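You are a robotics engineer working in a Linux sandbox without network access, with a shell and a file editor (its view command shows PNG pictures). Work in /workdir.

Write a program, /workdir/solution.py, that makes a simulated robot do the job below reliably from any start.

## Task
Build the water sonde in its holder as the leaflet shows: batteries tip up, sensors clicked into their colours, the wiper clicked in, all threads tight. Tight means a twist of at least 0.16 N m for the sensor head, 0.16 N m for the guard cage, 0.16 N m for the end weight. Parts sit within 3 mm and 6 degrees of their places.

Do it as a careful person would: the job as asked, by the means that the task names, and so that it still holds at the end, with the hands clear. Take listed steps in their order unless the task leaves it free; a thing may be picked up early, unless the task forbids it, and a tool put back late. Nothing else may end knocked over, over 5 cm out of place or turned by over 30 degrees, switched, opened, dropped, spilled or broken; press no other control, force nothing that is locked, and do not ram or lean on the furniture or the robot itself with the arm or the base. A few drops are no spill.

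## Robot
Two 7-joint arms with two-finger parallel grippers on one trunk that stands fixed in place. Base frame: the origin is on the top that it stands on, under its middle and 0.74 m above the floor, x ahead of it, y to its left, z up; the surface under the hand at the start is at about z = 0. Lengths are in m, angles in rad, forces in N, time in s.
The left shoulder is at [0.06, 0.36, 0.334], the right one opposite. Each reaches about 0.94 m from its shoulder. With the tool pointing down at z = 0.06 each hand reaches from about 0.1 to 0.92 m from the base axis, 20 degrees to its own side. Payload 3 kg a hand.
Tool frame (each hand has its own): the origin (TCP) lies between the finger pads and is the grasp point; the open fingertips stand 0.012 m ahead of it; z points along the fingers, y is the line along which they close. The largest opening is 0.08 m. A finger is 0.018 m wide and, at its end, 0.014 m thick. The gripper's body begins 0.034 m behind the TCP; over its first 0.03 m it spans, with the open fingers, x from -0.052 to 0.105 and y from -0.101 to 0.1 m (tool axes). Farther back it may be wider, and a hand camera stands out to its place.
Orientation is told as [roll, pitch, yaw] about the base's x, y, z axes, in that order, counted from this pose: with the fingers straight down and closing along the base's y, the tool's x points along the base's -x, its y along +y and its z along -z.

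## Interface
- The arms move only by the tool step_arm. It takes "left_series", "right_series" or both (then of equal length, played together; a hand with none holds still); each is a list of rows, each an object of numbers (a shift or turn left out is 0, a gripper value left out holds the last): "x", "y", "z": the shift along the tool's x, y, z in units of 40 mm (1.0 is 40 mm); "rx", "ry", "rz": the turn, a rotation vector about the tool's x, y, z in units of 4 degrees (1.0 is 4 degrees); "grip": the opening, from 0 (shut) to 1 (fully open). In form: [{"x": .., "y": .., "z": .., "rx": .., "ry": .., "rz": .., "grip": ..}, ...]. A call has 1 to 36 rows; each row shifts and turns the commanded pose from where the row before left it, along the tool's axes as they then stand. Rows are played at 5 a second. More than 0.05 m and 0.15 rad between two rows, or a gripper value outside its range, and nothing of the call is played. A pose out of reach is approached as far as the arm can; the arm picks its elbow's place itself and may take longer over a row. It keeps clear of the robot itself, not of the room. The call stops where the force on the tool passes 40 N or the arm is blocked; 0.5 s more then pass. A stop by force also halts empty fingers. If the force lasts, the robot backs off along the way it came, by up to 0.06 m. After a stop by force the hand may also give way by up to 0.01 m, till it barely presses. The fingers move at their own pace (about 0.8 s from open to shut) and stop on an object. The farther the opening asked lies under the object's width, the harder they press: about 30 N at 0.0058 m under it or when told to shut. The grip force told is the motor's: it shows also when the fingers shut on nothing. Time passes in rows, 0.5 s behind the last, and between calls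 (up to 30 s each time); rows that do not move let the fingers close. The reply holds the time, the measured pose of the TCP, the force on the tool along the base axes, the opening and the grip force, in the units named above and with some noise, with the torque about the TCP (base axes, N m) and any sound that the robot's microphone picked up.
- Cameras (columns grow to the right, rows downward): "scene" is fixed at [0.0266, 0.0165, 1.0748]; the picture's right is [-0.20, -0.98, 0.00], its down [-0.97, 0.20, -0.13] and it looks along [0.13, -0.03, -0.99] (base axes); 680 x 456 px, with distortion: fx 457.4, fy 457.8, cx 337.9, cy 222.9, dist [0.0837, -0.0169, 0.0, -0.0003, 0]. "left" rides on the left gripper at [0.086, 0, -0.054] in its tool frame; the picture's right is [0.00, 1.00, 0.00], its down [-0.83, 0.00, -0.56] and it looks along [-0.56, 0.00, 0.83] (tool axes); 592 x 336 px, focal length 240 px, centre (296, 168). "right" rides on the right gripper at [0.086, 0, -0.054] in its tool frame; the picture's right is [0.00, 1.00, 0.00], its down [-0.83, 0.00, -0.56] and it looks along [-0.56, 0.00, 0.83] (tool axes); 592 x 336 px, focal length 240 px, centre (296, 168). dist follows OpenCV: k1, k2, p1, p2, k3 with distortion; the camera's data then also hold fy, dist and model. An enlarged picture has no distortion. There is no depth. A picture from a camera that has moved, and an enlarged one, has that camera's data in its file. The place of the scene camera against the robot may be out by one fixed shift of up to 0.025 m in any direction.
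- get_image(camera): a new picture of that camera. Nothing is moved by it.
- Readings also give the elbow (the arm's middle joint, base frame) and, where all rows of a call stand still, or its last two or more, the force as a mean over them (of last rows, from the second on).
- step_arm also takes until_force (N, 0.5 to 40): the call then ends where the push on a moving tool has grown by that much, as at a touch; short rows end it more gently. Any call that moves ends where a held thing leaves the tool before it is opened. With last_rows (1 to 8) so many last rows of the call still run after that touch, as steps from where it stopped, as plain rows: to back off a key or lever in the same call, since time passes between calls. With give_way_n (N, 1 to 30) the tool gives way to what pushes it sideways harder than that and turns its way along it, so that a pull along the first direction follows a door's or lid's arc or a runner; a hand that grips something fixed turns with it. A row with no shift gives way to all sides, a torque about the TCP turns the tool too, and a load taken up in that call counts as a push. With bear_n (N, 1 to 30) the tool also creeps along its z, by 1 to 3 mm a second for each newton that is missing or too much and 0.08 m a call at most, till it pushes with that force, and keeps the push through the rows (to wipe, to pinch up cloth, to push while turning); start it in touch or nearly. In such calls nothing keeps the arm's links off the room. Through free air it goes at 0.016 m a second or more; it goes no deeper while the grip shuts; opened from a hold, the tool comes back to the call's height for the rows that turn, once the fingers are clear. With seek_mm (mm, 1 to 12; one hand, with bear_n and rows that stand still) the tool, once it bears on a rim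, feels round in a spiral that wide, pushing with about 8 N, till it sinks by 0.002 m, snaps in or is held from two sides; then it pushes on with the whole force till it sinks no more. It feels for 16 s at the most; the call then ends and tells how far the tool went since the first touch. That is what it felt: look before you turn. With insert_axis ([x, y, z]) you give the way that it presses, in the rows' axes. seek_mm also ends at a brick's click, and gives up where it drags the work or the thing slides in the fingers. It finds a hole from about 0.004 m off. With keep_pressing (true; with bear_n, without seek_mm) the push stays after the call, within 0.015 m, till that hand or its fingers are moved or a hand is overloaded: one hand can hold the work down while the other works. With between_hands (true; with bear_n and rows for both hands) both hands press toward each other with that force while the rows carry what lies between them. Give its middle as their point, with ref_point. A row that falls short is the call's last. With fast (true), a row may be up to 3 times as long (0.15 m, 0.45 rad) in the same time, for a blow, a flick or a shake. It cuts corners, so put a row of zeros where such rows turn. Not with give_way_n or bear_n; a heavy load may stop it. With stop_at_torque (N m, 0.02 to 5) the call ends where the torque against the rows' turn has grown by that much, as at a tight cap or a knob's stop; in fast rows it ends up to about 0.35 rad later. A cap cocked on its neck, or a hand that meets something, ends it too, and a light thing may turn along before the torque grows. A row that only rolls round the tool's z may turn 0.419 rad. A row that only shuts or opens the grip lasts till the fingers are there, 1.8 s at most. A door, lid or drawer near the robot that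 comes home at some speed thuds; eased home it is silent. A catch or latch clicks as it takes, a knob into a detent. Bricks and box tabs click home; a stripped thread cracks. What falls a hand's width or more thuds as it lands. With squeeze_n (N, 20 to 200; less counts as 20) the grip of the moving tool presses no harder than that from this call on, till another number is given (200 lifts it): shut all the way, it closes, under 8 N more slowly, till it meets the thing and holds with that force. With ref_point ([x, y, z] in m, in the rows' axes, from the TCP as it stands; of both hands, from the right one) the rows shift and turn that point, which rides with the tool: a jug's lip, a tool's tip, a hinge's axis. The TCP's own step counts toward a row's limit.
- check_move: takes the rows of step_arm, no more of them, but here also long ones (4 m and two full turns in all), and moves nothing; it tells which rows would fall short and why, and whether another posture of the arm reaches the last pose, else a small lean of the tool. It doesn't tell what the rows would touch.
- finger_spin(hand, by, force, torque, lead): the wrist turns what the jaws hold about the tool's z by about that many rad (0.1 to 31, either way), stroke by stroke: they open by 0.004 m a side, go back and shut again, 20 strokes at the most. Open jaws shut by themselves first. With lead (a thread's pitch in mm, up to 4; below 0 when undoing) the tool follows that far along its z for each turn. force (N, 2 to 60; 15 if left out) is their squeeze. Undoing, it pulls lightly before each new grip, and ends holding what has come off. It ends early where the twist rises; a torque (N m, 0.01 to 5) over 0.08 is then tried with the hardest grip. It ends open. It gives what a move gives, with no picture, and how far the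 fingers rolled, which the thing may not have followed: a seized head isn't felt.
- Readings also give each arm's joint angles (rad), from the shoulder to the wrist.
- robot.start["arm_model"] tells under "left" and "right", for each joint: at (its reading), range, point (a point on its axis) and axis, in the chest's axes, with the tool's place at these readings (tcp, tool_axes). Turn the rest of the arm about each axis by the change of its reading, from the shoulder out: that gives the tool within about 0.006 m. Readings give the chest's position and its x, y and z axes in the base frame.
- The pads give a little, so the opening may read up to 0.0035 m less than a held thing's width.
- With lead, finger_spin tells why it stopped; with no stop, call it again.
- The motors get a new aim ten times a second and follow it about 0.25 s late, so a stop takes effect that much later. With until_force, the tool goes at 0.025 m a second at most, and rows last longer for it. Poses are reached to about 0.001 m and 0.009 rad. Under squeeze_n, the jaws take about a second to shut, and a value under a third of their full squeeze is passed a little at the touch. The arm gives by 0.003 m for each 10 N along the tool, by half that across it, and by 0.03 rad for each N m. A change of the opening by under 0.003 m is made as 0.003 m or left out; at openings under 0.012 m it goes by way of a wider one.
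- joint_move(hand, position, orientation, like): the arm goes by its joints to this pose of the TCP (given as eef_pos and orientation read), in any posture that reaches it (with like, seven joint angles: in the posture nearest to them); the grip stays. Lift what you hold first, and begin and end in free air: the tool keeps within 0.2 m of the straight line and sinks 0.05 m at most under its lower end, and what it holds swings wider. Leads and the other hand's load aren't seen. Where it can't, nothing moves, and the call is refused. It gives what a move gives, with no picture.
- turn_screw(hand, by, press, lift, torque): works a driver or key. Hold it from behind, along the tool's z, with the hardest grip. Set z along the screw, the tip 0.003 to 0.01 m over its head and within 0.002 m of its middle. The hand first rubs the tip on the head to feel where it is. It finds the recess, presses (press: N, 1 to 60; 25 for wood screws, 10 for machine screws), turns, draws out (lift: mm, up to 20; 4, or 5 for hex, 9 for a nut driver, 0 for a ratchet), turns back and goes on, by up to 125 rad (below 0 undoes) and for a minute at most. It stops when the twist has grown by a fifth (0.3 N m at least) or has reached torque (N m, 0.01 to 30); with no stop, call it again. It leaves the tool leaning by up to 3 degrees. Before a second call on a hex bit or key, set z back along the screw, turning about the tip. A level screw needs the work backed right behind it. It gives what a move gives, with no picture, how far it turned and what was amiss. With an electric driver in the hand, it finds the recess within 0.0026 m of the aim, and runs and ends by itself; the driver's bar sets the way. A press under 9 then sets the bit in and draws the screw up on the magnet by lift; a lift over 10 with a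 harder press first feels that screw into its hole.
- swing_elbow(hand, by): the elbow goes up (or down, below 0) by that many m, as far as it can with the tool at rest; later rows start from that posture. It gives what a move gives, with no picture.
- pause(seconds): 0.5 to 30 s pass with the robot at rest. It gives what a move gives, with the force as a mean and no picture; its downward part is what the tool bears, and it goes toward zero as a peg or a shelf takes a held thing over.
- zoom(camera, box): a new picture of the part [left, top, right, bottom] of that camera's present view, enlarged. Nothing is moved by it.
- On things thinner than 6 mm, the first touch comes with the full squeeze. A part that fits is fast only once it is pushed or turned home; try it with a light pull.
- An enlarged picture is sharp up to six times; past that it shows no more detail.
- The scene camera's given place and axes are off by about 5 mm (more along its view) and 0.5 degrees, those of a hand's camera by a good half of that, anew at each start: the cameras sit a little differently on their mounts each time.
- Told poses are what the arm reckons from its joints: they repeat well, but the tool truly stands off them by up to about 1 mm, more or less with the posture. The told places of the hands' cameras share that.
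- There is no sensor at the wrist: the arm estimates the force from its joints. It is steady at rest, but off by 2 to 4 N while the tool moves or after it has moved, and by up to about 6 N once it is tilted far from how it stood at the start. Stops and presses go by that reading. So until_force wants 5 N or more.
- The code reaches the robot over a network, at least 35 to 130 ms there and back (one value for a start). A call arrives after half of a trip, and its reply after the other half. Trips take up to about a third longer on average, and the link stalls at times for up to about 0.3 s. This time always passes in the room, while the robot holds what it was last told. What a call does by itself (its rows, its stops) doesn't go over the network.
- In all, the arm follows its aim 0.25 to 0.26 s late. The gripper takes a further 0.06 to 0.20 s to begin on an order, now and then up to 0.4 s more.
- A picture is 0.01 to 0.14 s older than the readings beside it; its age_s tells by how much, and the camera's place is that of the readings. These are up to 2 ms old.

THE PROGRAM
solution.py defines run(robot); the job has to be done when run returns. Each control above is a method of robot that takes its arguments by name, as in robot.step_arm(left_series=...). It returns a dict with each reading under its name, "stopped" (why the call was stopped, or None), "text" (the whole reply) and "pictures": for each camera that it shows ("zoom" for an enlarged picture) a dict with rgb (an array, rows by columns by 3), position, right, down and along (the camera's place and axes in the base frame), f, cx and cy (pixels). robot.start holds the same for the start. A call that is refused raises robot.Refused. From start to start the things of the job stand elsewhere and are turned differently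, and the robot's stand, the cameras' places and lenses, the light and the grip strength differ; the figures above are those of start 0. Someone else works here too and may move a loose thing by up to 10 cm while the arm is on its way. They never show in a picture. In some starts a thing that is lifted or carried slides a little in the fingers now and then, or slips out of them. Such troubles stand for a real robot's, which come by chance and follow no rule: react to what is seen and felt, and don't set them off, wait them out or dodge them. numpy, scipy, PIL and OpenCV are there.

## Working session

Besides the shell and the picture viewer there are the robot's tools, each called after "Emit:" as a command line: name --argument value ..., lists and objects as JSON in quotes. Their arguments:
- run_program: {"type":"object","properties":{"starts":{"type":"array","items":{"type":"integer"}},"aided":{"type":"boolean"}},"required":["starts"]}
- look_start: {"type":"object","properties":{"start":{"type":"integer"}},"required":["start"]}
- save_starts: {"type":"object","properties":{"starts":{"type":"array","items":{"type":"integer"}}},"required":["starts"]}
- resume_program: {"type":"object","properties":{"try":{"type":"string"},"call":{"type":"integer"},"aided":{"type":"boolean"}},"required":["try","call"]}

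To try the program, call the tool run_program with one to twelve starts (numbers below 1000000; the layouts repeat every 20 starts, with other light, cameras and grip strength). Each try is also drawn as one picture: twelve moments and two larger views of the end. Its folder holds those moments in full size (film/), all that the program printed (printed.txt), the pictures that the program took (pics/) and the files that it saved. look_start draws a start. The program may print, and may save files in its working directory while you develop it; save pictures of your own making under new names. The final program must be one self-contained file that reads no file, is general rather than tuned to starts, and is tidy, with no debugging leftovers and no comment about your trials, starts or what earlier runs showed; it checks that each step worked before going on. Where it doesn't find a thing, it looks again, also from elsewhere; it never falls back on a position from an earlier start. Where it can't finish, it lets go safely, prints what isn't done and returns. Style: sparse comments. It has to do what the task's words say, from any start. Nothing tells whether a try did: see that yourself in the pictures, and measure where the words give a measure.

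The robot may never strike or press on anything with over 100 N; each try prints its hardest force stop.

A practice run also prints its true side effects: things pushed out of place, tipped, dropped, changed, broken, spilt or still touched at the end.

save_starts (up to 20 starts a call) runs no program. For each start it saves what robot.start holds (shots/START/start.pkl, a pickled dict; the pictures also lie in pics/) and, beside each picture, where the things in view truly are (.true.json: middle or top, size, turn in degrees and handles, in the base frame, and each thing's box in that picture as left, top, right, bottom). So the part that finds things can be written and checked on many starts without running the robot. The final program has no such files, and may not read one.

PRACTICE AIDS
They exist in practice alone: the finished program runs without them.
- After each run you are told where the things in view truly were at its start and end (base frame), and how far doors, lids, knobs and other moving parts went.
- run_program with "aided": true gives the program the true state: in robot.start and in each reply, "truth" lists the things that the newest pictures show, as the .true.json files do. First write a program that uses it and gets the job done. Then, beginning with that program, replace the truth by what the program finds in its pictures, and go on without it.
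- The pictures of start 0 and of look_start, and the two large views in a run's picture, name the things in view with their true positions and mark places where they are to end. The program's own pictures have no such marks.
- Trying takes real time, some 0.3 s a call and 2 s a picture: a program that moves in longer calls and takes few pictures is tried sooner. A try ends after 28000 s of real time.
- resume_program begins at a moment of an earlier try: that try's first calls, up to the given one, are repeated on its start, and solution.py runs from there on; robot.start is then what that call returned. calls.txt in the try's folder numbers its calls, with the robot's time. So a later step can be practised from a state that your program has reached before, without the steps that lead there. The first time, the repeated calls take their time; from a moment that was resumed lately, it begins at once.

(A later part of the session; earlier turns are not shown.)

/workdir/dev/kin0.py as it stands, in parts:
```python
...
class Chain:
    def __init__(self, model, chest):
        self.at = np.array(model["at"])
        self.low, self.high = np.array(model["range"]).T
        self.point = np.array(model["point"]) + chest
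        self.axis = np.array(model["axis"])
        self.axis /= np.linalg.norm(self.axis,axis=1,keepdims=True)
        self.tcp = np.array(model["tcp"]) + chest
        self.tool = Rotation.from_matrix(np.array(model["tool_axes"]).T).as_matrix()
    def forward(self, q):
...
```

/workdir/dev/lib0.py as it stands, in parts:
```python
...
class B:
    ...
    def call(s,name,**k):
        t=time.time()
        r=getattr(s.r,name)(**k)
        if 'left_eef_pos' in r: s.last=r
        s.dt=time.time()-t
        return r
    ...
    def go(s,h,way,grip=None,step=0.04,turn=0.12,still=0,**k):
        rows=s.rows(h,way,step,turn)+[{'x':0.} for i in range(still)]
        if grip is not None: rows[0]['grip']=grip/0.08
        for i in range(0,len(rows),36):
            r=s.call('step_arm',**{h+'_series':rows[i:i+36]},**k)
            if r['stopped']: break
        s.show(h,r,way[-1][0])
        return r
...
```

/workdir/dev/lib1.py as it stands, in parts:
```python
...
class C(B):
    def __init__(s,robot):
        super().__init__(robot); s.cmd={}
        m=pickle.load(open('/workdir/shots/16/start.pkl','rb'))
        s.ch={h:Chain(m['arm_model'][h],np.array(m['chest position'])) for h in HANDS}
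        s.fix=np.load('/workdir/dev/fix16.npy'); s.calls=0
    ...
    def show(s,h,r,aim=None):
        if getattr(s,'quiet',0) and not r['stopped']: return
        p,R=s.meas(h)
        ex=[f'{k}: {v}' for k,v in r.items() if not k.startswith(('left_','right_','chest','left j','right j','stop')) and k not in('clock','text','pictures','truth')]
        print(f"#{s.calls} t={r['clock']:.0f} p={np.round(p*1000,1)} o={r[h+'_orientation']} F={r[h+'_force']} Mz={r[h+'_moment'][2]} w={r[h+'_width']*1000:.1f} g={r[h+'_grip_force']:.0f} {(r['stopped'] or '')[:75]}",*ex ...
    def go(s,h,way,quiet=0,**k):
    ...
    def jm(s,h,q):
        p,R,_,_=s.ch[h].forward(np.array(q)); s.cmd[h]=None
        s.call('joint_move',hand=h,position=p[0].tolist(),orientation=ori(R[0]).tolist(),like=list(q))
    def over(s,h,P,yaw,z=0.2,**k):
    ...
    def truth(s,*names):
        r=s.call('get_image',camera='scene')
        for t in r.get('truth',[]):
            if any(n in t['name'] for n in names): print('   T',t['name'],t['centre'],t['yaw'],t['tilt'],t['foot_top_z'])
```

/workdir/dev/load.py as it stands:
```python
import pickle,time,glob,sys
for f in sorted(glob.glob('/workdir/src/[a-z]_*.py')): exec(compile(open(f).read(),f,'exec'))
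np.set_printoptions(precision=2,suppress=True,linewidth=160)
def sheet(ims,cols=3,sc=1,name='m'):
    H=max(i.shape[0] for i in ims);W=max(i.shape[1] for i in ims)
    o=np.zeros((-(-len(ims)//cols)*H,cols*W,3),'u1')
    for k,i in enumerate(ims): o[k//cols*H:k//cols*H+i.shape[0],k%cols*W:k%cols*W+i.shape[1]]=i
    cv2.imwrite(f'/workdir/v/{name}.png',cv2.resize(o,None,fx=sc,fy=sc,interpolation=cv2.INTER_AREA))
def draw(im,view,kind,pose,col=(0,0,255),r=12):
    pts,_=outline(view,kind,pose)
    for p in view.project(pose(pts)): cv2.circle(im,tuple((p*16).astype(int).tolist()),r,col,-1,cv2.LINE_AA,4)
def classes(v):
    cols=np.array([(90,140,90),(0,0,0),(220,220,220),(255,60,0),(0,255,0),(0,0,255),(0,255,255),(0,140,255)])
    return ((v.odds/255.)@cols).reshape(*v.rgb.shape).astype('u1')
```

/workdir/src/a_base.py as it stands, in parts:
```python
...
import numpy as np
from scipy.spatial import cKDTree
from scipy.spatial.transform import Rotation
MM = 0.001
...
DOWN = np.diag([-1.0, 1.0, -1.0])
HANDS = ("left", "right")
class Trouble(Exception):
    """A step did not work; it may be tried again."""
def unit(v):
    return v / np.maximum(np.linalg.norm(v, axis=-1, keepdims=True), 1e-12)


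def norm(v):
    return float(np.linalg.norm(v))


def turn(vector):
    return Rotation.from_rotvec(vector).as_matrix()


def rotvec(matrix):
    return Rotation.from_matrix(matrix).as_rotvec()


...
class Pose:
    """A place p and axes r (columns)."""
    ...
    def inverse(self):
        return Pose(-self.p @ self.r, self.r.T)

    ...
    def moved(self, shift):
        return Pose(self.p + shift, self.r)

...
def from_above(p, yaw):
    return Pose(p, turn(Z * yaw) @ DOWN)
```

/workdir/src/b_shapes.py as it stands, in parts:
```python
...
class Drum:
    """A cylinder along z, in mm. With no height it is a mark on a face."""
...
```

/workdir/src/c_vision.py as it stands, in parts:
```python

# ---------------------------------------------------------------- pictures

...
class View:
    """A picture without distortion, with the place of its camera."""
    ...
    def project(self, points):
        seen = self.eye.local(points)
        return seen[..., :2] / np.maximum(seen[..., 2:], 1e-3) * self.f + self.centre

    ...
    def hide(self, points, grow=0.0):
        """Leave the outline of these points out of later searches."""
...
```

View /workdir/v/m.png

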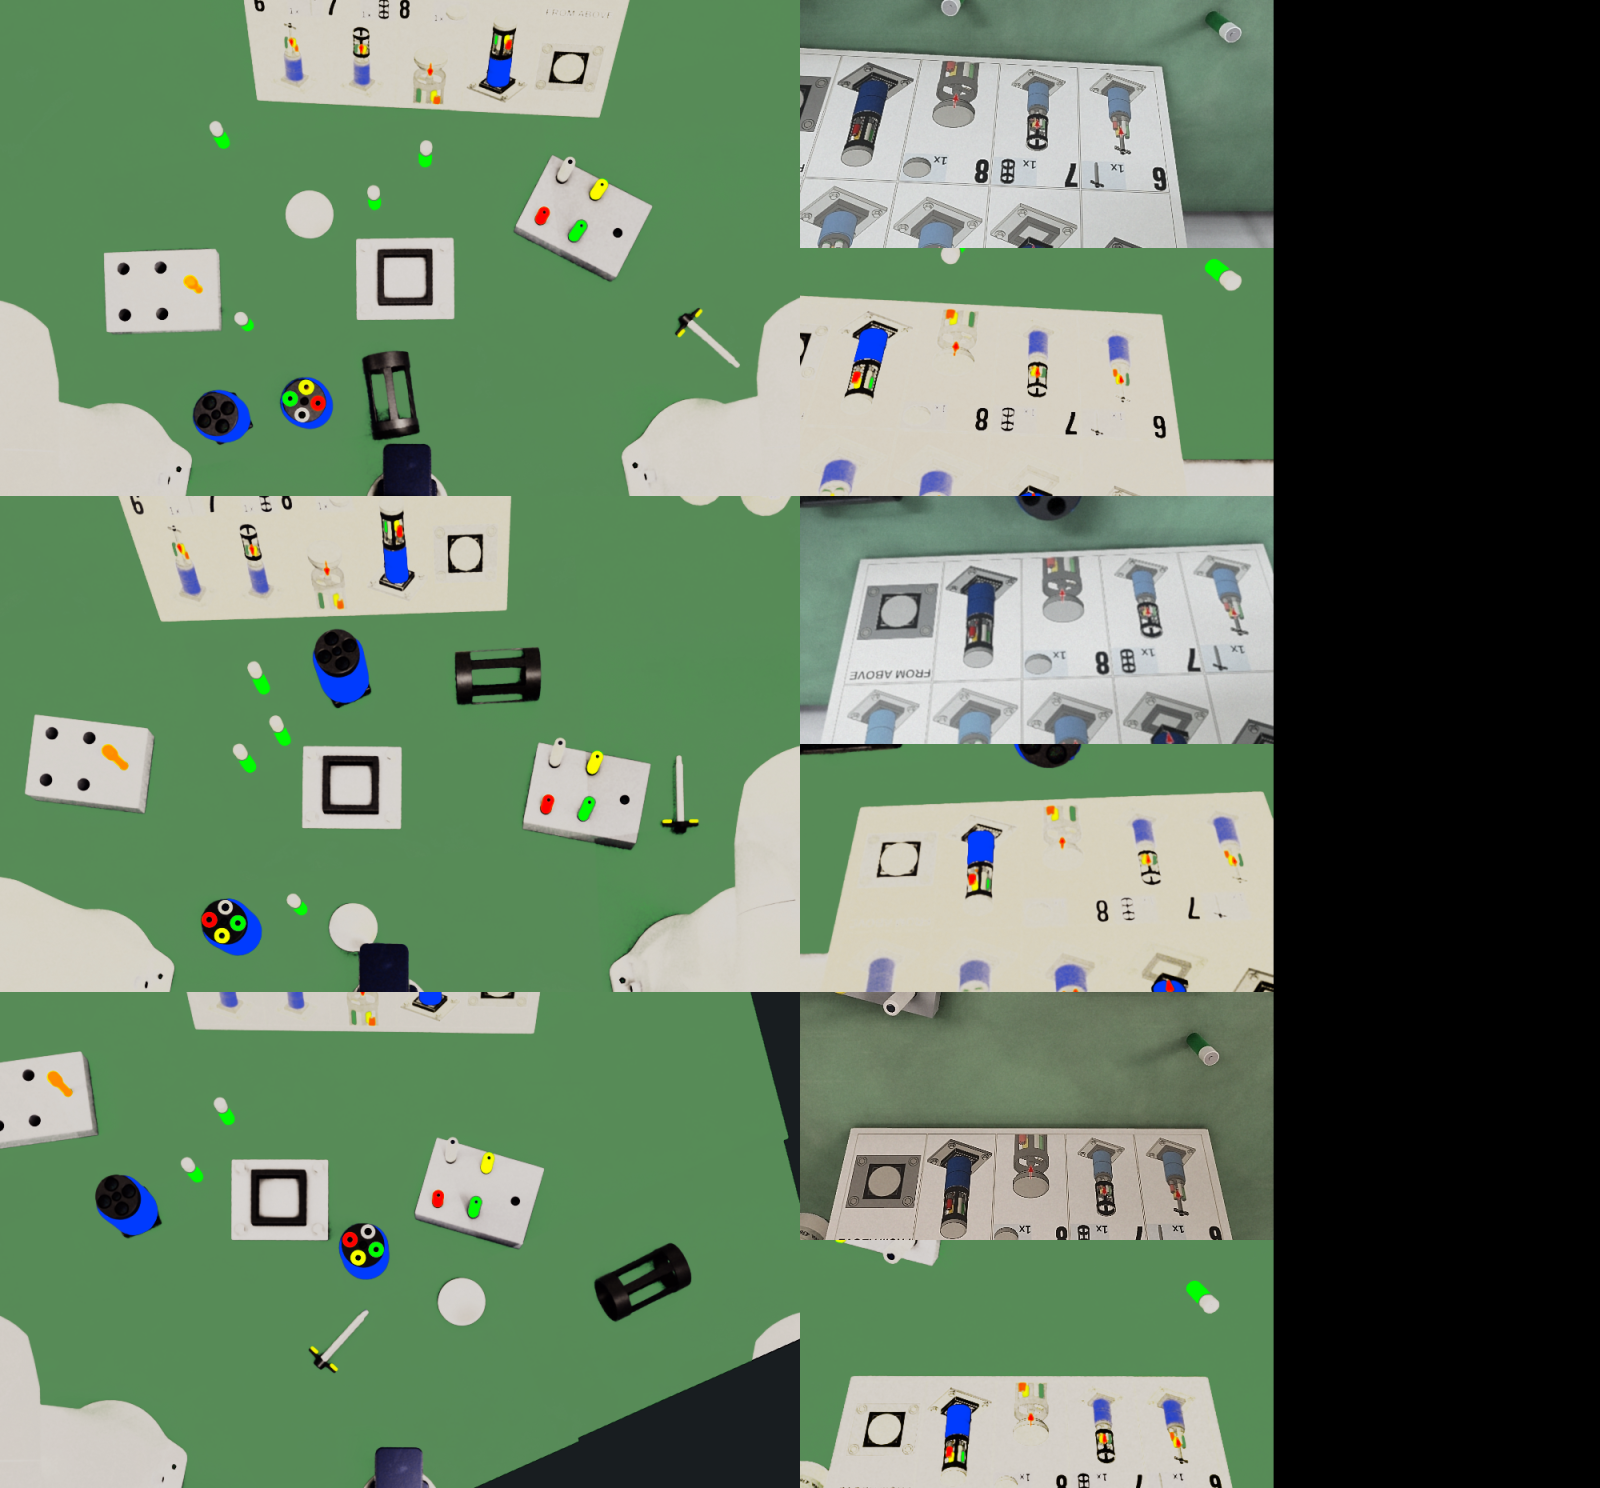

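```bash
cd /workdir && cat > src/d_arm.py <<'E'


# ---------------------------------------------------------------- the arms' geometry

class Chain:
    """Kinematics of one arm, for many postures at once."""

    def __init__(self, model, chest):
        self.at = np.array(model["at"])
        self.low, self.high = np.array(model["range"]).T
        self.points, self.axes = np.array(model["point"]) + chest, unit(np.array(model["axis"]))
        self.tcp = np.array(model["tcp"]) + chest
        self.tool = Rotation.from_matrix(np.array(model["tool_axes"]).T).as_matrix()
        self.crosses = np.array([np.cross(np.eye(3), axis) for axis in self.axes])
        self.shoulder = self.points[0]

    def forward(self, q):
        """The tool's place and axes, and each joint's point and axis."""
        change = np.atleast_2d(q) - self.at
        r, shift = np.eye(3)[None], np.zeros((len(change), 3))
        points, axes = np.empty((2, len(change), 7, 3))
        for j, cross in enumerate(self.crosses):
            points[:, j], axes[:, j] = r @ self.points[j] + shift, r @ self.axes[j]
            t = change[:, j, None, None]
            r = r @ (np.eye(3) + np.sin(t) * cross + (1 - np.cos(t)) * (cross @ cross))
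            shift = points[:, j] - r @ self.points[j]
        return r @ self.tcp + shift, r @ self.tool, points, axes

    def pose(self, q):
        p, r, _, _ = self.forward(q)
        return Pose(p[0], r[0])

    def solve(self, poses, q, rounds=8, wrap=False):
        """Postures near q for these poses, and which of them are sound."""
        goal_p, goal_r = np.array([pose.p for pose in poses]), np.array([pose.r for pose in poses])
        q = np.array(np.broadcast_to(q, (len(poses), 7)))
        low, high = self.low + 0.02, self.high - 0.02
        for _ in range(rounds):
            p, r, points, axes = self.forward(q)
            error = np.hstack([goal_p - p, 0.4 * rotvec(goal_r @ r.transpose(0, 2, 1))])
            rates = np.concatenate([np.cross(axes, p[:, None] - points), 0.4 * axes], 2)
            step = (rates @ np.linalg.solve(rates.transpose(0, 2, 1) @ rates + 1e-4 * np.eye(6), error[..., None]))[..., 0]
            q += step / np.maximum(abs(step).max(1, keepdims=True) / 0.5, 1)
            q[:, :6] = np.clip(q[:, :6], low[:6], high[:6])
        if wrap:
            middle = (low[6] + high[6]) / 2
            q[:, 6] = (q[:, 6] - middle + np.pi) % (2 * np.pi) - np.pi + middle
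        return q, (np.linalg.norm(error, axis=1) < 1e-3) & (self.room(q) > 0.06)

    def room(self, q):
        return np.minimum(q - self.low, self.high - q).min(-1)

    def postures(self, poses, swivels=(0.0, 0.7, -0.7, 1.4, -1.4)):
        """Sound postures for the poses with the elbow in several places, and the index of each one's pose."""
        index = np.repeat(np.arange(len(poses)), len(swivels))
        swivel = np.tile(swivels, len(poses))
        wrist = np.array([pose(-0.2 * Z) for pose in poses])[index] - self.shoulder
        q = np.tile([0.0, 0.3, 0.0, 2.2, 0.0, 0.7, 0.0], (len(index), 1))
        q[:, 0], q[:, 2] = np.arctan2(wrist[:, 1], wrist[:, 0]) * self.axes[0, 2] - 0.8 * swivel, swivel
        _, r, _, axes = self.forward(q)
        goal = np.array([pose.r[:, 1] for pose in poses])[index]
        q[:, 6] = np.arctan2((np.cross(r[:, :, 1], goal) * axes[:, 6]).sum(1), (r[:, :, 1] * goal).sum(1))
        q, sound = self.solve([poses[k] for k in index], q, 14, wrap=True)
        return q[sound], index[sound]

    def strain(self, q):
        """A cost for awkward postures."""
        return 0.25 * abs(q[..., 2]) + 0.15 * abs(q[..., 4]) + 4 * np.maximum(0.3 - self.room(q), 0)

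    def balls(self, q):
        """The tool's place and axes, and the centres of the balls that enclose the links."""
        p, r, points, axes = self.forward(q)
        upper, elbow, wrist, last, along = points[:, 2], points[:, 3], points[:, 4], points[:, 6], r[:, :, 2]
        fore = axes[:, 4] * np.sign(((wrist - elbow) * axes[:, 4]).sum(1, keepdims=True))
        centres = [points[:, 0] + (upper - points[:, 0]) * t for t in (0.4, 0.6, 0.8)]
        centres += [elbow + axes[:, 3] * t for t in (-0.06, 0, 0.06)]
        centres += [wrist - fore * t for t in (0.31, 0.25, 0.19)]
        centres += [wrist - fore * t + axes[:, 5] * s for t in (0.13, 0.07) for s in (-0.06, 0, 0.06)]
        centres += [wrist + axes[:, 5] * s for s in (-0.065, 0, 0.065)]
        centres += [last - along * t for t in (0.15, 0.11, 0.07, 0.035)]
        return p, r, np.stack(centres, 1)


BALL_RADII = np.array([72] * 3 + [68] * 3 + [66] * 3 + [48] * 6 + [58] * 3 + [52, 52, 50, 50]) * MM
FOREARM = 9
HAND_BODY = [Box((-33, -102, -100), (33, 102, -34), "any"), Box((-53, -45, -125), (45, 45, -34), "any"),
             Box((0, -45, -100), (106, 45, -34), "any")]
POST = [Drum(0, 60, 55, "any"), Box((-40, -30, 60), (90, 30, 135), "any"), Drum(135, 900, 25, "any")]
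ARM_BASE = [Drum(0, 150, 90, "any"), Box((-160, -100, 0), (20, 100, 140), "any"), Drum(150, 250, 70, "any")]


def hand_solids(opening):
    half = opening / 2 / MM
    fingers = [Box((-9, s * half, -8), (9, s * (half + 14), 12), "any") for s in (-1, 1)]
    fingers += [Box((-10, s * (half + 3), -26), (10, s * (half + 25), -8), "any") for s in (-1, 1)]
    return fingers + [Box((-12, -half - 30, -34), (12, half + 30, -26), "any")] + HAND_BODY


def skin_of(solids, step):
    return np.vstack([solid.skin(step) for solid in solids])


def ball_skins(centres, radii):
    k = np.arange(60) + 0.5
    z = 1 - k / 30
    sphere = np.stack([np.sqrt(1 - z * z) * np.cos(2.4 * k), np.sqrt(1 - z * z) * np.sin(2.4 * k), z], 1)
    return centres[:, None] + np.reshape(radii, (-1, 1, 1)) * sphere


def hand_slack(p, r, opening, points):
    """For each tool pose, the least room between the hand and the points, beyond what each piece must keep."""
    solids = hand_solids(opening)
    centres, halves = (np.float32([getattr(s, name) for s in solids]) for name in ("centre", "half"))
    keep = np.array([0.001] * 4 + [0.003] + [0.006] * len(HAND_BODY))
    slack = np.full(len(p), 0.06)
    for at in range(0, len(p), 12):
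        here = slice(at, at + 12)
        near = points[((points > p[here].min(0) - 0.19) & (points < p[here].max(0) + 0.19)).all(1)]
        if len(near):
            local = np.float32(r[here].transpose(0, 2, 1) @ (near[None] - p[here, None]).transpose(0, 2, 1))
            for centre, half, margin in zip(centres, halves, keep):
                out = np.maximum(abs(local - centre[:, None]) - half[:, None], 0)
                slack[here] = np.minimum(slack[here], np.sqrt((out * out).sum(1).min(1)) - margin)
    return slack


class Obstacles:
    """What one arm has to keep clear of, as points."""

    def __init__(self, chain, points):
        base = np.vstack([skin_of(ARM_BASE, 0.02), Drum(260, 400, 100, "any").skin(0.02)]) + chain.shoulder * [1, 1, 0]
        self.chain, self.points = chain, np.vstack([points, base])
        self.others, self.all = cKDTree(points), cKDTree(self.points)

    def slack(self, q, opening, load=None, floor=0.0):
        """For each posture, the room to spare; below 0 it is too close. The load is in the tool's frame."""
        p, r, balls = self.chain.balls(q)
        gaps = np.hstack([self.others.query(balls[:, :FOREARM], distance_upper_bound=0.15)[0],
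                          self.all.query(balls[:, FOREARM:], distance_upper_bound=0.15)[0]])
        slack = (np.minimum(gaps, balls[:, :, 2]) - BALL_RADII).min(1) - 0.008
        low = skin_of(hand_solids(opening), 1.0)
        if load is not None:
            carried = p[:, None] + load @ r.transpose(0, 2, 1)
            slack = np.minimum(slack, self.all.query(carried, distance_upper_bound=0.07)[0].min(1) - 0.005)
            low = np.vstack([low, load])
        heights = (p[:, 2, None] + r[:, 2] @ low.T).min(1) - floor
        slack = np.minimum(slack, np.where(heights < 0, heights, np.inf))
        live = slack > -0.005
        slack[live] = np.minimum(slack[live], hand_slack(p[live], r[live], opening, self.points))
        return slack

    def follow(self, q, ways, opening, load=None):
        """Takes each posture through its way, a list of poses. Returns the last postures and the least slacks."""
        slack, q = np.full(len(q), np.inf), np.array(q)
        for poses in zip(*ways):
            live = np.flatnonzero(slack > 0)
            if len(live):
                q[live], sound = self.chain.solve([poses[k] for k in live], q[live], 5)
                slack[live] = np.minimum(slack[live], np.where(sound, self.slack(q[live], opening, load), -1))
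        return q, slack

    def route(self, start, goal, opening, load, banned=()):
        """Postures from start to goal between which the joints can move evenly, or None."""
        chain = self.chain
        nodes = [start, goal]
        for q in (start, goal, (start + goal) / 2):
            pose = chain.pose(q)
            raised, sound = chain.solve([pose.moved(Z * rise) for rise in (0.05, 0.12, 0.22)], q, 10)
            nodes += list(raised[sound])
        for first, roll in itertools.product((start[0], goal[0], (start[0] + goal[0]) / 2), (start[6], goal[6])):
            nodes += [np.array([first, lean, 0, bend, 0, np.pi + lean - bend, roll]) for lean, bend in ((-0.3, 2.2), (0.1, 1.7))]
        nodes = np.array(nodes)
        ends = chain.forward(nodes[:2])[0]
        solid = np.vstack([skin_of(hand_solids(opening), 1.0)] + ([] if load is None else [load]))
        floor = min([0.09] + [chain.pose(q)(solid)[:, 2].min() - 0.012 for q in (start, goal)])
        end_slacks = self.slack(nodes[:2], opening, load)

        def passable(a, b, growth):
            t = np.linspace(0, 1, 3 + int((abs(b - a) * [14, 14, 10, 12, 6, 6, 4]).max() * 1.6))[:, None]
            q = a + (b - a) * t
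            p = chain.forward(q)[0]
            if np.linalg.norm(p - p[0] - (p[-1] - p[0]) * t, axis=1).max() > 0.17 or p[:, 2].min() < p[[0, -1], 2].min() - 0.04:
                return False
            need = np.minimum((end_slacks + growth * np.linalg.norm(p[:, None] - ends, axis=2)).min(1), 0.025) - 0.003
            return all((self.slack(q[k::3], opening, load, floor) >= need[k::3]).all() for k in (1, 2, 0))

        for growth in (0.15, 0.0):
            costs = abs(nodes[:, None] - nodes).max(2) + 0.7
            for (a, b), (i, j) in itertools.product(banned, itertools.permutations(range(len(nodes)), 2)):
                if max(abs(nodes[i] - a).max(), abs(nodes[j] - b).max()) < 0.1:
                    costs[i, j] = np.inf
            checked = set()
            for _ in range(70):
                total, before = dijkstra(costs, indices=0, return_predecessors=True)
                if not np.isfinite(total[1]):
                    break
                way = [1]
                while way[0] != 0:
                    way.insert(0, before[way[0]])
                for leg in zip(way, way[1:]):
                    if leg not in checked and not passable(nodes[leg[0]], nodes[leg[1]], growth):
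                        costs[leg] = np.inf
                        break
                    checked.add(leg)
                else:
                    return list(nodes[way[1:]])
        return None


# ---------------------------------------------------------------- driving an arm

class Slipped(Trouble):
    """The held part is gone."""


class Arm:
    def __init__(self, link, name):
        self.link, self.name = link, name
        self.chain = Chain(link.model[name], np.array(link.readings["chest position"]))
        self.aim = self.pose
        self.mount = Pose(np.zeros(3))
        self.calibrated = False
        self.part = None

    def reading(self, what):
        return np.array(self.link.readings[f"{self.name}_{what}"], float)

    @property
    def pose(self):
        return Pose(self.reading("eef_pos"), Rotation.from_euler("xyz", self.reading("orientation")).as_matrix() @ DOWN)

    @property
    def q(self):
        return self.reading("joint angles")

    @property
    def width(self):
        return float(self.reading("width"))

    @property
    def load(self):
        return None if self.part is None else self.part.hold(self.part.kind.skin[::3])

    def skin(self, q=None, opening=None):
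        """Points on the arm, the hand and what it holds."""
        p, r, balls = self.chain.balls(self.q if q is None else q)
        axis = self.chain.forward(self.q if q is None else q)[3][0, 1]
        centres = np.vstack([balls[0], self.chain.shoulder + np.outer([-0.06, 0, 0.06], axis)])
        solids = hand_solids(self.width if opening is None else opening)
        return np.vstack([ball_skins(centres, np.append(BALL_RADII, [0.07] * 3)).reshape(-1, 3),
                          skin_of(ARM_BASE, 0.02) + self.chain.shoulder * [1, 1, 0],
                          Pose(p[0], r[0])(skin_of(solids, 0.009))])

    def command(self, control, aim, **arguments):
        """Runs a control that moves this arm and keeps track of the commanded pose."""
        reply = self.link.call(control, **arguments)
        pose = self.pose
        free = norm(self.reading("force")) < 7
        astray = free and (norm(pose.p - aim.p) > 0.003 or norm(rotvec(pose.r.T @ aim.r)) > 0.03)
        self.aim = pose if reply["stopped"] or "bear_n" in arguments or astray else aim
        if self.part is not None and ("left the tool" in (reply["stopped"] or "") or self.width < 0.004):
            raise Slipped(f"the {self.part.name} left the {self.name} hand")
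        return reply

    def rows(self, rows, aim=None, **options):
        return self.command("step_arm", aim or self.aim, **{self.name + "_series": rows}, **options)

    def move(self, goal, step=0.02, rest=0, **options):
        """Goes straight to a pose. Returns the last reply."""
        whole = rotvec(self.aim.r.T @ goal.r)
        count = max(1, int(np.ceil(max(norm(goal.p - self.aim.p) / step, norm(whole) / 0.12))))
        shift, spin = (goal.p - self.aim.p) / count, turn(whole / count)
        for done in range(0, count, 33):
            aim, rows = self.aim, []
            for _ in range(min(33, count - done)):
                row = np.append(shift @ aim.r / 0.04, np.degrees(whole / count) / 4)
                rows.append(dict(zip(("x", "y", "z", "rx", "ry", "rz"), row.tolist())))
                aim = Pose(aim.p + shift, aim.r @ spin)
            reply = self.rows(rows + [{"x": 0.0}] * rest, aim, **options)
            if reply["stopped"]:
                break
        return reply

    def go(self, goal, step=0.02, **options):
        """Goes straight to a pose through free air."""
        for _ in range(2):
            reply = self.move(goal, step, **options)
            if norm(self.pose.p - goal.p) < 0.004:
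                return
            if norm(self.reading("force")) > 8:
                break
        raise Trouble(f"the {self.name} hand did not get there: {reply['stopped'] or 'out of reach'}")

    def settle(self, goal):
        """Trims the place to a fraction of a millimetre."""
        for _ in range(3):
            error = goal.p - self.pose.p
            if norm(error - goal.axis * (error @ goal.axis)) < 0.0004 and norm(error) < 0.001:
                break
            self.move(self.aim.moved(0.8 * error))

    def grip(self, opening, **options):
        return self.rows([{"grip": float(np.clip(opening / 0.08, 0, 1))}, {"x": 0.0}], **options)

    def swing_to(self, q):
        goal = self.chain.pose(q)
        reply = self.command("joint_move", goal, hand=self.name, position=goal.p.tolist(), like=q.tolist(),
                             orientation=Rotation.from_matrix(goal.r @ DOWN).as_euler("xyz").tolist())
        if norm(self.pose.p - goal.p) > 0.01:
            raise Trouble(f"the {self.name} arm was stopped: {reply['stopped']}")

    def look(self, points=None):
        """A picture from the hand's camera, enlarged round the given points."""
        view = self.view_of(self.link.call("get_image", camera=self.name)["pictures"][self.name]) if points is None else None
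        if view is None:
            whole = self.link.hand_view(self.name, self.pose)
            pixels = np.clip(whole.project(points), 0, whole.size)
            low, high = pixels.min(0) - 8, pixels.max(0) + 8
            half = whole.size / 2 * np.clip(((high - low) / whole.size).max(), 0.2, 1)
            middle = np.clip((low + high) / 2, half, whole.size - half)
            box = np.round(np.append(middle - half, middle + half)).astype(int).tolist()
            view = self.view_of(self.link.call("zoom", camera=self.name, box=box)["pictures"]["zoom"])
        return view

    def view_of(self, picture):
        view = View.of(picture)
        view.eye = view.eye @ self.mount
        fingers = hand_solids(self.width)[:5]
        view.screens.append((fingers, self.pose))
        for solid in fingers[:4]:
            view.hide(self.pose(solid.skin(1.0)), 0.002)
        return view


class Link:
    """The robot's controls and its latest readings."""

    def __init__(self, robot):
        self.robot, self.readings = robot, robot.start
        self.model = robot.start["arm_model"]
        self.cameras = {name: View.of(robot.start["pictures"][name]) for name in HANDS + ("scene",)}
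        self.arms = [Arm(self, name) for name in HANDS]
        self.mounts = {arm.name: arm.pose.inverse() @ self.cameras[arm.name].eye for arm in self.arms}

    def call(self, control, **arguments):
        reply = getattr(self.robot, control)(**arguments)
        if "left_eef_pos" in reply:
            self.readings = reply
        return reply

    def hand_view(self, name, pose):
        """The geometry of a hand camera's view with the tool at that pose."""
        first = self.cameras[name]
        return View(first.rgb, pose @ self.mounts[name], first.f, first.centre)
E
sed -i 's/^from scipy.spatial import cKDTree$/from scipy.sparse.csgraph import dijkstra\nfrom scipy.spatial import cKDTree/' src/a_base.py
cat > solution.py <<'E'
exec(open('/workdir/dev/load.py').read())
def run(robot):
    L=Link(robot); l,r=L.arms; out=[]
    for a in L.arms: a.go(Pose([*a.pose.p[:2],0.4],a.pose.r),0.04)
    def obst(a): 
        o=l if a is r else r
        return Obstacles(a.chain,np.vstack([o.skin(),skin_of(POST,0.012),Box((500,-700,0),(900,700,270),'any').skin(0.03)]))
    def goq(a,q):
        t=time.time(); way=obst(a).route(a.q,np.array(q,float),a.width,None); print('route',None if way is None else len(way),round(time.time()-t,2))
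        if way is None: return False
        for q in way: a.swing_to(q)
        print('   q err',a.q-q); return True
    def aimcam(a,eye,at,ups):
        z=unit(np.array(at)-eye); P=[]
        for up in ups:
            x=unit(np.cross(z,up)); P.append(Pose(eye,np.array([x,np.cross(z,x),z]).T)@L.mounts[a.name].inverse())
        q,i=a.chain.postures(P); s=obst(a).slack(q,0.08); q=q[s>0.03]
        if not len(q): print('no pose',eye); return False
        return goq(a,q[(a.chain.strain(q)+0.2*abs(q-a.q).max(1)).argmin()])
    def snap(a,name):
        p=L.call('get_image',camera=a.name)['pictures'][a.name]
        p2=L.call('zoom',camera=a.name,box=[130,74,462,262])['pictures']['zoom']
        out.append((name,dict(p),dict(p2),{k:v for k,v in L.readings.items() if k!='pictures'}))
    ups=[Z,-Z,Y,-Y,X,-X,unit(Z+X),unit(Z-X),unit(Z+Y),unit(Z-Y)]
    goq(l,[-1.7,-0.05,0,2.0,0,1.15,-0.5])
    for name,eye,at in (('post_side',[.08,-.2,.2],[.03,0,.1]),('post_front',[.3,0,.25],[0,0,.12]),('post_high',[.35,-0.02,.5],[0,0,.5]),('base',[.36,.1,.3],[.06,.36,.2])):
        if aimcam(r,np.array(eye),at,ups): snap(r,name)
    goq(r,[-0.7,-0.3,0,2.2,0,0.7,0])
    for k,yaw in enumerate((0,np.pi/2,-np.pi/2,-np.pi)):
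        q,i=l.chain.postures([from_above([.36,.12,.34],yaw)],(0.,))
        if len(q) and goq(l,q[0]):
            if k==0: aimcam(r,np.array([.36,-.2,.44]),[.36,.12,.44],ups)
            if k==2: l.grip(0.014)
            snap(r,f'hand{k}')
    pickle.dump((out,L.model,robot.start['chest position']),open('geo.pkl','wb'))
E
python3 -c "
import runpy; g=runpy.run_path('solution.py')
import pickle,time,numpy as np
class R: start=pickle.load(open('shots/16/start.pkl','rb'))
L=g['Link'](R); a=L.arms[1]
t=time.time(); q,i=a.chain.postures([g['from_above']([.38,.05,.1],y) for y in np.arange(24)*np.pi/12]); print(time.time()-t,len(q),q[:5],np.bincount(i))
t=time.time(); o=g['Obstacles'](a.chain,L.arms[0].skin()); print(o.slack(q,0.03)[:9],time.time()-t,len(o.points))
t=time.time(); print(o.route(a.q,q[0],.03,None),time.time()-t)
"
```

```text
0.008474349975585938 108 [[ 0.91  0.32 -0.    2.33  0.    0.49  0.91]
 [ 0.4   0.37  0.47  2.32 -0.34  0.52  1.15]
 [ 1.41  0.37 -0.47  2.32  0.34  0.52  0.67]
 [ 0.13  0.45  0.73  2.3  -0.56  0.57  1.3 ]
 [ 1.68  0.45 -0.73  2.3   0.56  0.57  0.52]] [5 5 5 5 5 5 5 5 5 5 5 5 5 5 5 5 4 3 2 2 3 4 5 5]
[0.06 0.06 0.06 0.06 0.06 0.06 0.06 0.06 0.06] 0.007282257080078125 6515
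[array([ 0.91,  0.32, -0.  ,  2.33,  0.  ,  0.49,  0.91])] 0.012131929397583008
```

```bash
cd /workdir && ls && ls src dev runs | head -80 && cat src/a_base.py src/b_shapes.py
```

```text
data
dev
pics
runs
shots
solution.py
src
start0
v
dev:
__pycache__
fix16.npy
kin0.py
lib0.py
lib1.py
load.py
m.py
m1.py
m2.py
measure.py
mos.py
rect.py
t1.py

runs:
002_start0
003_start0
004_start0
005_start3
006_start16
006_start7
007_start27
008_start10
009_start16
010_start16
011_start16
012_start16
013_start16
014_start16
015_start16
016_start16
018_start20
018_start21
018_start22
018_start23
018_start24
018_start25

src:
a_base.py
b_shapes.py
c_vision.py
d_arm.py
"""Builds the water sonde in its holder. Lengths are in m unless a table says mm."""
import itertools
from dataclasses import dataclass
from functools import cached_property

import cv2
import numpy as np
from scipy.sparse.csgraph import dijkstra
from scipy.spatial import cKDTree
from scipy.spatial.transform import Rotation

MM = 0.001
X, Y, Z = np.eye(3)
DOWN = np.diag([-1.0, 1.0, -1.0])
HANDS = ("left", "right")


class Trouble(Exception):
    """A step did not work; it may be tried again."""


def unit(v):
    return v / np.maximum(np.linalg.norm(v, axis=-1, keepdims=True), 1e-12)


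def norm(v):
    return float(np.linalg.norm(v))


def turn(vector):
    return Rotation.from_rotvec(vector).as_matrix()


def rotvec(matrix):
    return Rotation.from_matrix(matrix).as_rotvec()


def angle(a, b):
    return float(np.arccos(np.clip(unit(a) @ unit(b), -1, 1)))


def swing(a, b):
    """The shortest turn that takes direction a to direction b."""
    axis = np.cross(a, b)
    if norm(axis) < 1e-9:
        axis = np.cross(a, X if abs(a[0]) < 0.9 else Y)
    return turn(unit(axis) * angle(a, b))


def circle(count, start=0.0):
    t = start + np.arange(count) * 2 * np.pi / count
    return np.stack([np.cos(t), np.sin(t), 0 * t], 1)


class Pose:
    """A place p and axes r (columns)."""

    def __init__(self, p, r=None):
        self.p = np.array(p, float)
        self.r = np.eye(3) if r is None else np.array(r, float)

    def __matmul__(self, other):
        return Pose(self.p + self.r @ other.p, self.r @ other.r)

    def __call__(self, points):
        return np.asarray(points) @ self.r.T + self.p

    def inverse(self):
        return Pose(-self.p @ self.r, self.r.T)

    def local(self, points):
        return (np.asarray(points) - self.p) @ self.r

    def moved(self, shift):
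        return Pose(self.p + shift, self.r)

    def turned(self, rotation, about):
        return Pose(about + rotation @ (self.p - about), rotation @ self.r)

    @property
    def axis(self):
        return self.r[:, 2]

    @property
    def yaw(self):
        return float(np.arctan2(self.r[1, 0], self.r[0, 0]))


def upright(p, yaw=0.0):
    return Pose(p, turn(Z * yaw))


def from_above(p, yaw):
    return Pose(p, turn(Z * yaw) @ DOWN)


# ---------------------------------------------------------------- shapes

class Drum:
    """A cylinder along z, in mm. With no height it is a mark on a face."""

    def __init__(self, low, high, radius, colour, at=(0, 0, 0), sharp=True):
        self.mark, self.colour, self.sharp = high == low, colour, sharp
        self.centre = np.array([at[0], at[1], (low + high) / 2]) * MM
        self.half = np.array([radius, radius, (high - low) / 2 + (0.1 / radius if self.mark else 0)]) * MM

    def span(self, eye, rays, shrink):
        """Where each ray enters and leaves."""
        eye, (radius, _, half) = eye - self.centre, self.half - shrink
        a = rays[:, 0] ** 2 + rays[:, 1] ** 2
        b = rays[:, :2] @ eye[:2]
        square = b * b - a * (eye[:2] @ eye[:2] - radius ** 2)
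        root = np.sqrt(np.maximum(square, 0))
        middle, spread = -eye[2] / rays[:, 2], half / abs(rays[:, 2])
        return np.maximum((-b - root) / a, middle - spread), np.minimum((-b + root) / a, middle + spread)

    def edges(self, eye):
        """Points on the rims and flanks as seen from the eye, and the edges' directions."""
        eye, (radius, _, half) = eye - self.centre, self.half
        bearing = np.arctan2(eye[1], eye[0])
        ring = circle(int(np.clip(radius / MM * 3, 16, 48)), bearing)
        points = [ring * radius + Z * z for z in ([half] if self.mark else [-half, half])]
        along = [np.cross(Z, ring)] * len(points)
        if not self.mark:
            heights = np.linspace(-half, half, int(np.clip(half / MM, 6, 16)))[1:-1, None] * Z
            for side in (-1, 1):
                flank = circle(1, bearing + side * np.arccos(min(1, radius / max(norm(eye[:2]), 1e-9))))
                points.append(flank * radius + heights)
                along.append(np.tile(Z, (len(heights), 1)))
        return np.vstack(points) + self.centre, np.vstack(along)

    def skin(self, step):
        radius, _, half = self.half
        points = [circle(int(max(8, 6.3 * radius / step))) * radius + Z * z for z in spaced(-half, half, step)]
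        for r in spaced(0, radius, step)[:-1]:
            points += [circle(1 + int(6.3 * r / step)) * r + Z * z for z in (-half, half)]
        return np.vstack(points) + self.centre


class Box:
    """A box between two corners, in mm."""
    mark = False

    def __init__(self, low, high, colour, sharp=True):
        self.centre = (np.array(low) + high) / 2 * MM
        self.half = abs(np.array(high) - low) / 2 * MM
        self.colour, self.sharp = colour, sharp

    def span(self, eye, rays, shrink):
        middle, spread = (self.centre - eye) / rays, (self.half - shrink) / abs(rays)
        return (middle - spread).max(1), (middle + spread).min(1)

    def edges(self, eye):
        points, along = [], []
        for k, direction in enumerate(np.eye(3)):
            run = np.linspace(-0.75, 0.75, int(np.clip(self.half[k] / MM / 2, 2, 14)))[:, None] * direction
            for corner in itertools.product((-1.0, 1.0), repeat=2):
                points.append(self.centre + self.half * (np.insert(corner, k, 0) + run))
                along.append(np.tile(direction, (len(run), 1)))
        return np.vstack(points), np.vstack(along)

    def skin(self, step):
        points = np.stack(np.meshgrid(*[spaced(-h, h, step) for h in self.half]), -1).reshape(-1, 3)
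        return points[(abs(points) > self.half - 1e-9).any(1)] + self.centre


def spaced(low, high, step):
    return np.linspace(low, high, 1 + int(np.ceil(abs(high - low) / step)))


def cast(solids, eye, rays, shrink=0.0):
    """How far each ray gets, and the index of the solid that it meets (-1 for none)."""
    rays = np.where(abs(rays) < 1e-9, 1e-9, rays)
    depth, index = np.full(len(rays), np.inf), np.full(len(rays), -1)
    for k, solid in enumerate(solids):
        near, far = solid.span(eye, rays, shrink)
        hit = (near < far) & (near > 0) & (near < depth)
        depth[hit], index[hit] = near[hit], k
    return depth, index


@dataclass(eq=False)
class Kind:
    """A sort of thing. Its frame stands in its foot, with z along it. Figures in mm."""
    solids: list
    length: float
    cue: str                 # the colour that a search starts from
    period: float = 0.0      # turn about z after which it looks the same; 0: round
    grip: float = 0.0        # where the TCP is when it is held from its top
    sides: tuple = ()        # where it can be held when it lies
    lying: tuple = ()        # heights of its axis at foot and top when it lies
    stands: tuple = (1,)     # 1: it can stand on its foot, -1: on its top

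    def __post_init__(self):
        self.length, self.grip = self.length * MM, self.grip * MM
        self.bodies = [s for s in self.solids if not s.mark]
        self.skin = np.vstack([s.skin(0.006 if s.half.max() < 0.045 else 0.01) for s in self.bodies])
        self.middle = Z * self.length / 2
        self.size = float(np.linalg.norm(self.skin - self.middle, axis=1).max())

    def width(self, low, high):
        """The largest diameter between two heights."""
        drums = [s for s in self.bodies if isinstance(s, Drum)]
        return 2 * max([s.half[0] for s in drums if abs(s.centre[2] - (low + high) / 2) < s.half[2] + abs(high - low) / 2],
                       default=0.0)


def sensor(colour, length):
    solids = [Drum(0, 10.5, 3.8, "any"), Drum(10.5, 26, 6, "dark"), Drum(26, length, 6, colour),
              Drum(length, length, 3.3, "black", sharp=False)]
    return Kind(solids, length, colour, grip=length - 4, sides=(19,), lying=(6, 6), stands=())


def block(height, holes):
    solids = [Box((-68, -48, 0), (68, 48, height), "grey")]
    return Kind(solids + [Drum(height, height, r, "black", (x, y), sharp=False) for x, y, r in holes], height, "grey", np.pi)


SENSOR_COLOURS = ("red", "yellow", "green", "white")
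CELL_HOLES, SENSOR_HOLES = circle(4) * 15.4, circle(4) * 16.6

HOLDER = Kind([Box((-49.1, -59.8, 0), (49.1, 59.8, 9.5), "grey")]
              + [Box((s * 26, -33.15, 9.5), (s * 33.15, 33.15, 20.85), "black") for s in (-1, 1)]
              + [Box((-33.15, s * 26, 9.5), (33.15, s * 33.15, 20.85), "black") for s in (-1, 1)], 21, "grey", np.pi)
HOUSING = Kind([Box((-24.15, -24.15, 0), (24.15, 24.15, 14.4), "black"), Drum(14.4, 62.7, 29, "blue"),
                Drum(62.7, 74, 25.75, "black"), Drum(74, 74, 4.55, "black")]
               + [Drum(74, 74, 7.3, "black", at) for at in CELL_HOLES],
               74, "blue", np.pi / 2, grip=54, sides=(28,), lying=(29, 29), stands=(1, -1))
CAPSULE = Kind([Drum(0, 52, 4, "orange"), Drum(52, 61, 6.9, "orange")],
               61, "orange", grip=61, sides=(16,), lying=(4, 7.3), stands=(-1,))
BATTERY = Kind([Drum(0, 36.4, 7, "green"), Drum(36.4, 49.2, 7, "white")],
               50, "green", grip=48, sides=(11,), lying=(7, 7), stands=(1, -1))
HEAD = Kind([Drum(0, 46.6, 29, "blue"), Drum(46.6, 58, 25.8, "black")]
            + [Drum(58, 58, 7.7, colour, at) for at, colour in zip(SENSOR_HOLES, SENSOR_COLOURS)]
            + [Drum(58, 58, 5, "black", at) for at in SENSOR_HOLES],
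            58, "blue", 2 * np.pi, grip=40, sides=(12,), lying=(29, 29), stands=(1, -1))
SENSORS = [sensor(colour, length) for colour, length in zip(SENSOR_COLOURS, (53, 61, 69, 77))]
WIPER = Kind([Drum(0, 11, 3.76, "white"), Drum(11, 82, 5.08, "white"), Drum(82, 94, 6.7, "black"),
              Box((-22, -2.5, 82), (22, 2.5, 86), "black")],
             94, "black", np.pi, grip=95, sides=(40, 25), lying=(4.8, 7), stands=(-1,))
CAGE = Kind([Drum(0, 18, 29, "black"), Drum(18, 80.5, 29, "any", sharp=False), Drum(80.5, 98.5, 29, "black")],
            98.5, "black", grip=94, sides=(10,), lying=(29, 29))
WEIGHT = Kind([Drum(0, 7.7, 25.5, "any"), Drum(7.7, 17.7, 29.2, "any"), Drum(17.7, 17.7, 27, "white", sharp=False)],
              20, "white", grip=21.5, stands=(1, -1))
CELL_BLOCK = block(23, [(x, y, 7.5) for x in (-45, 0) for y in (-28, 28)])
SENSOR_BLOCK = block(29, [])
```

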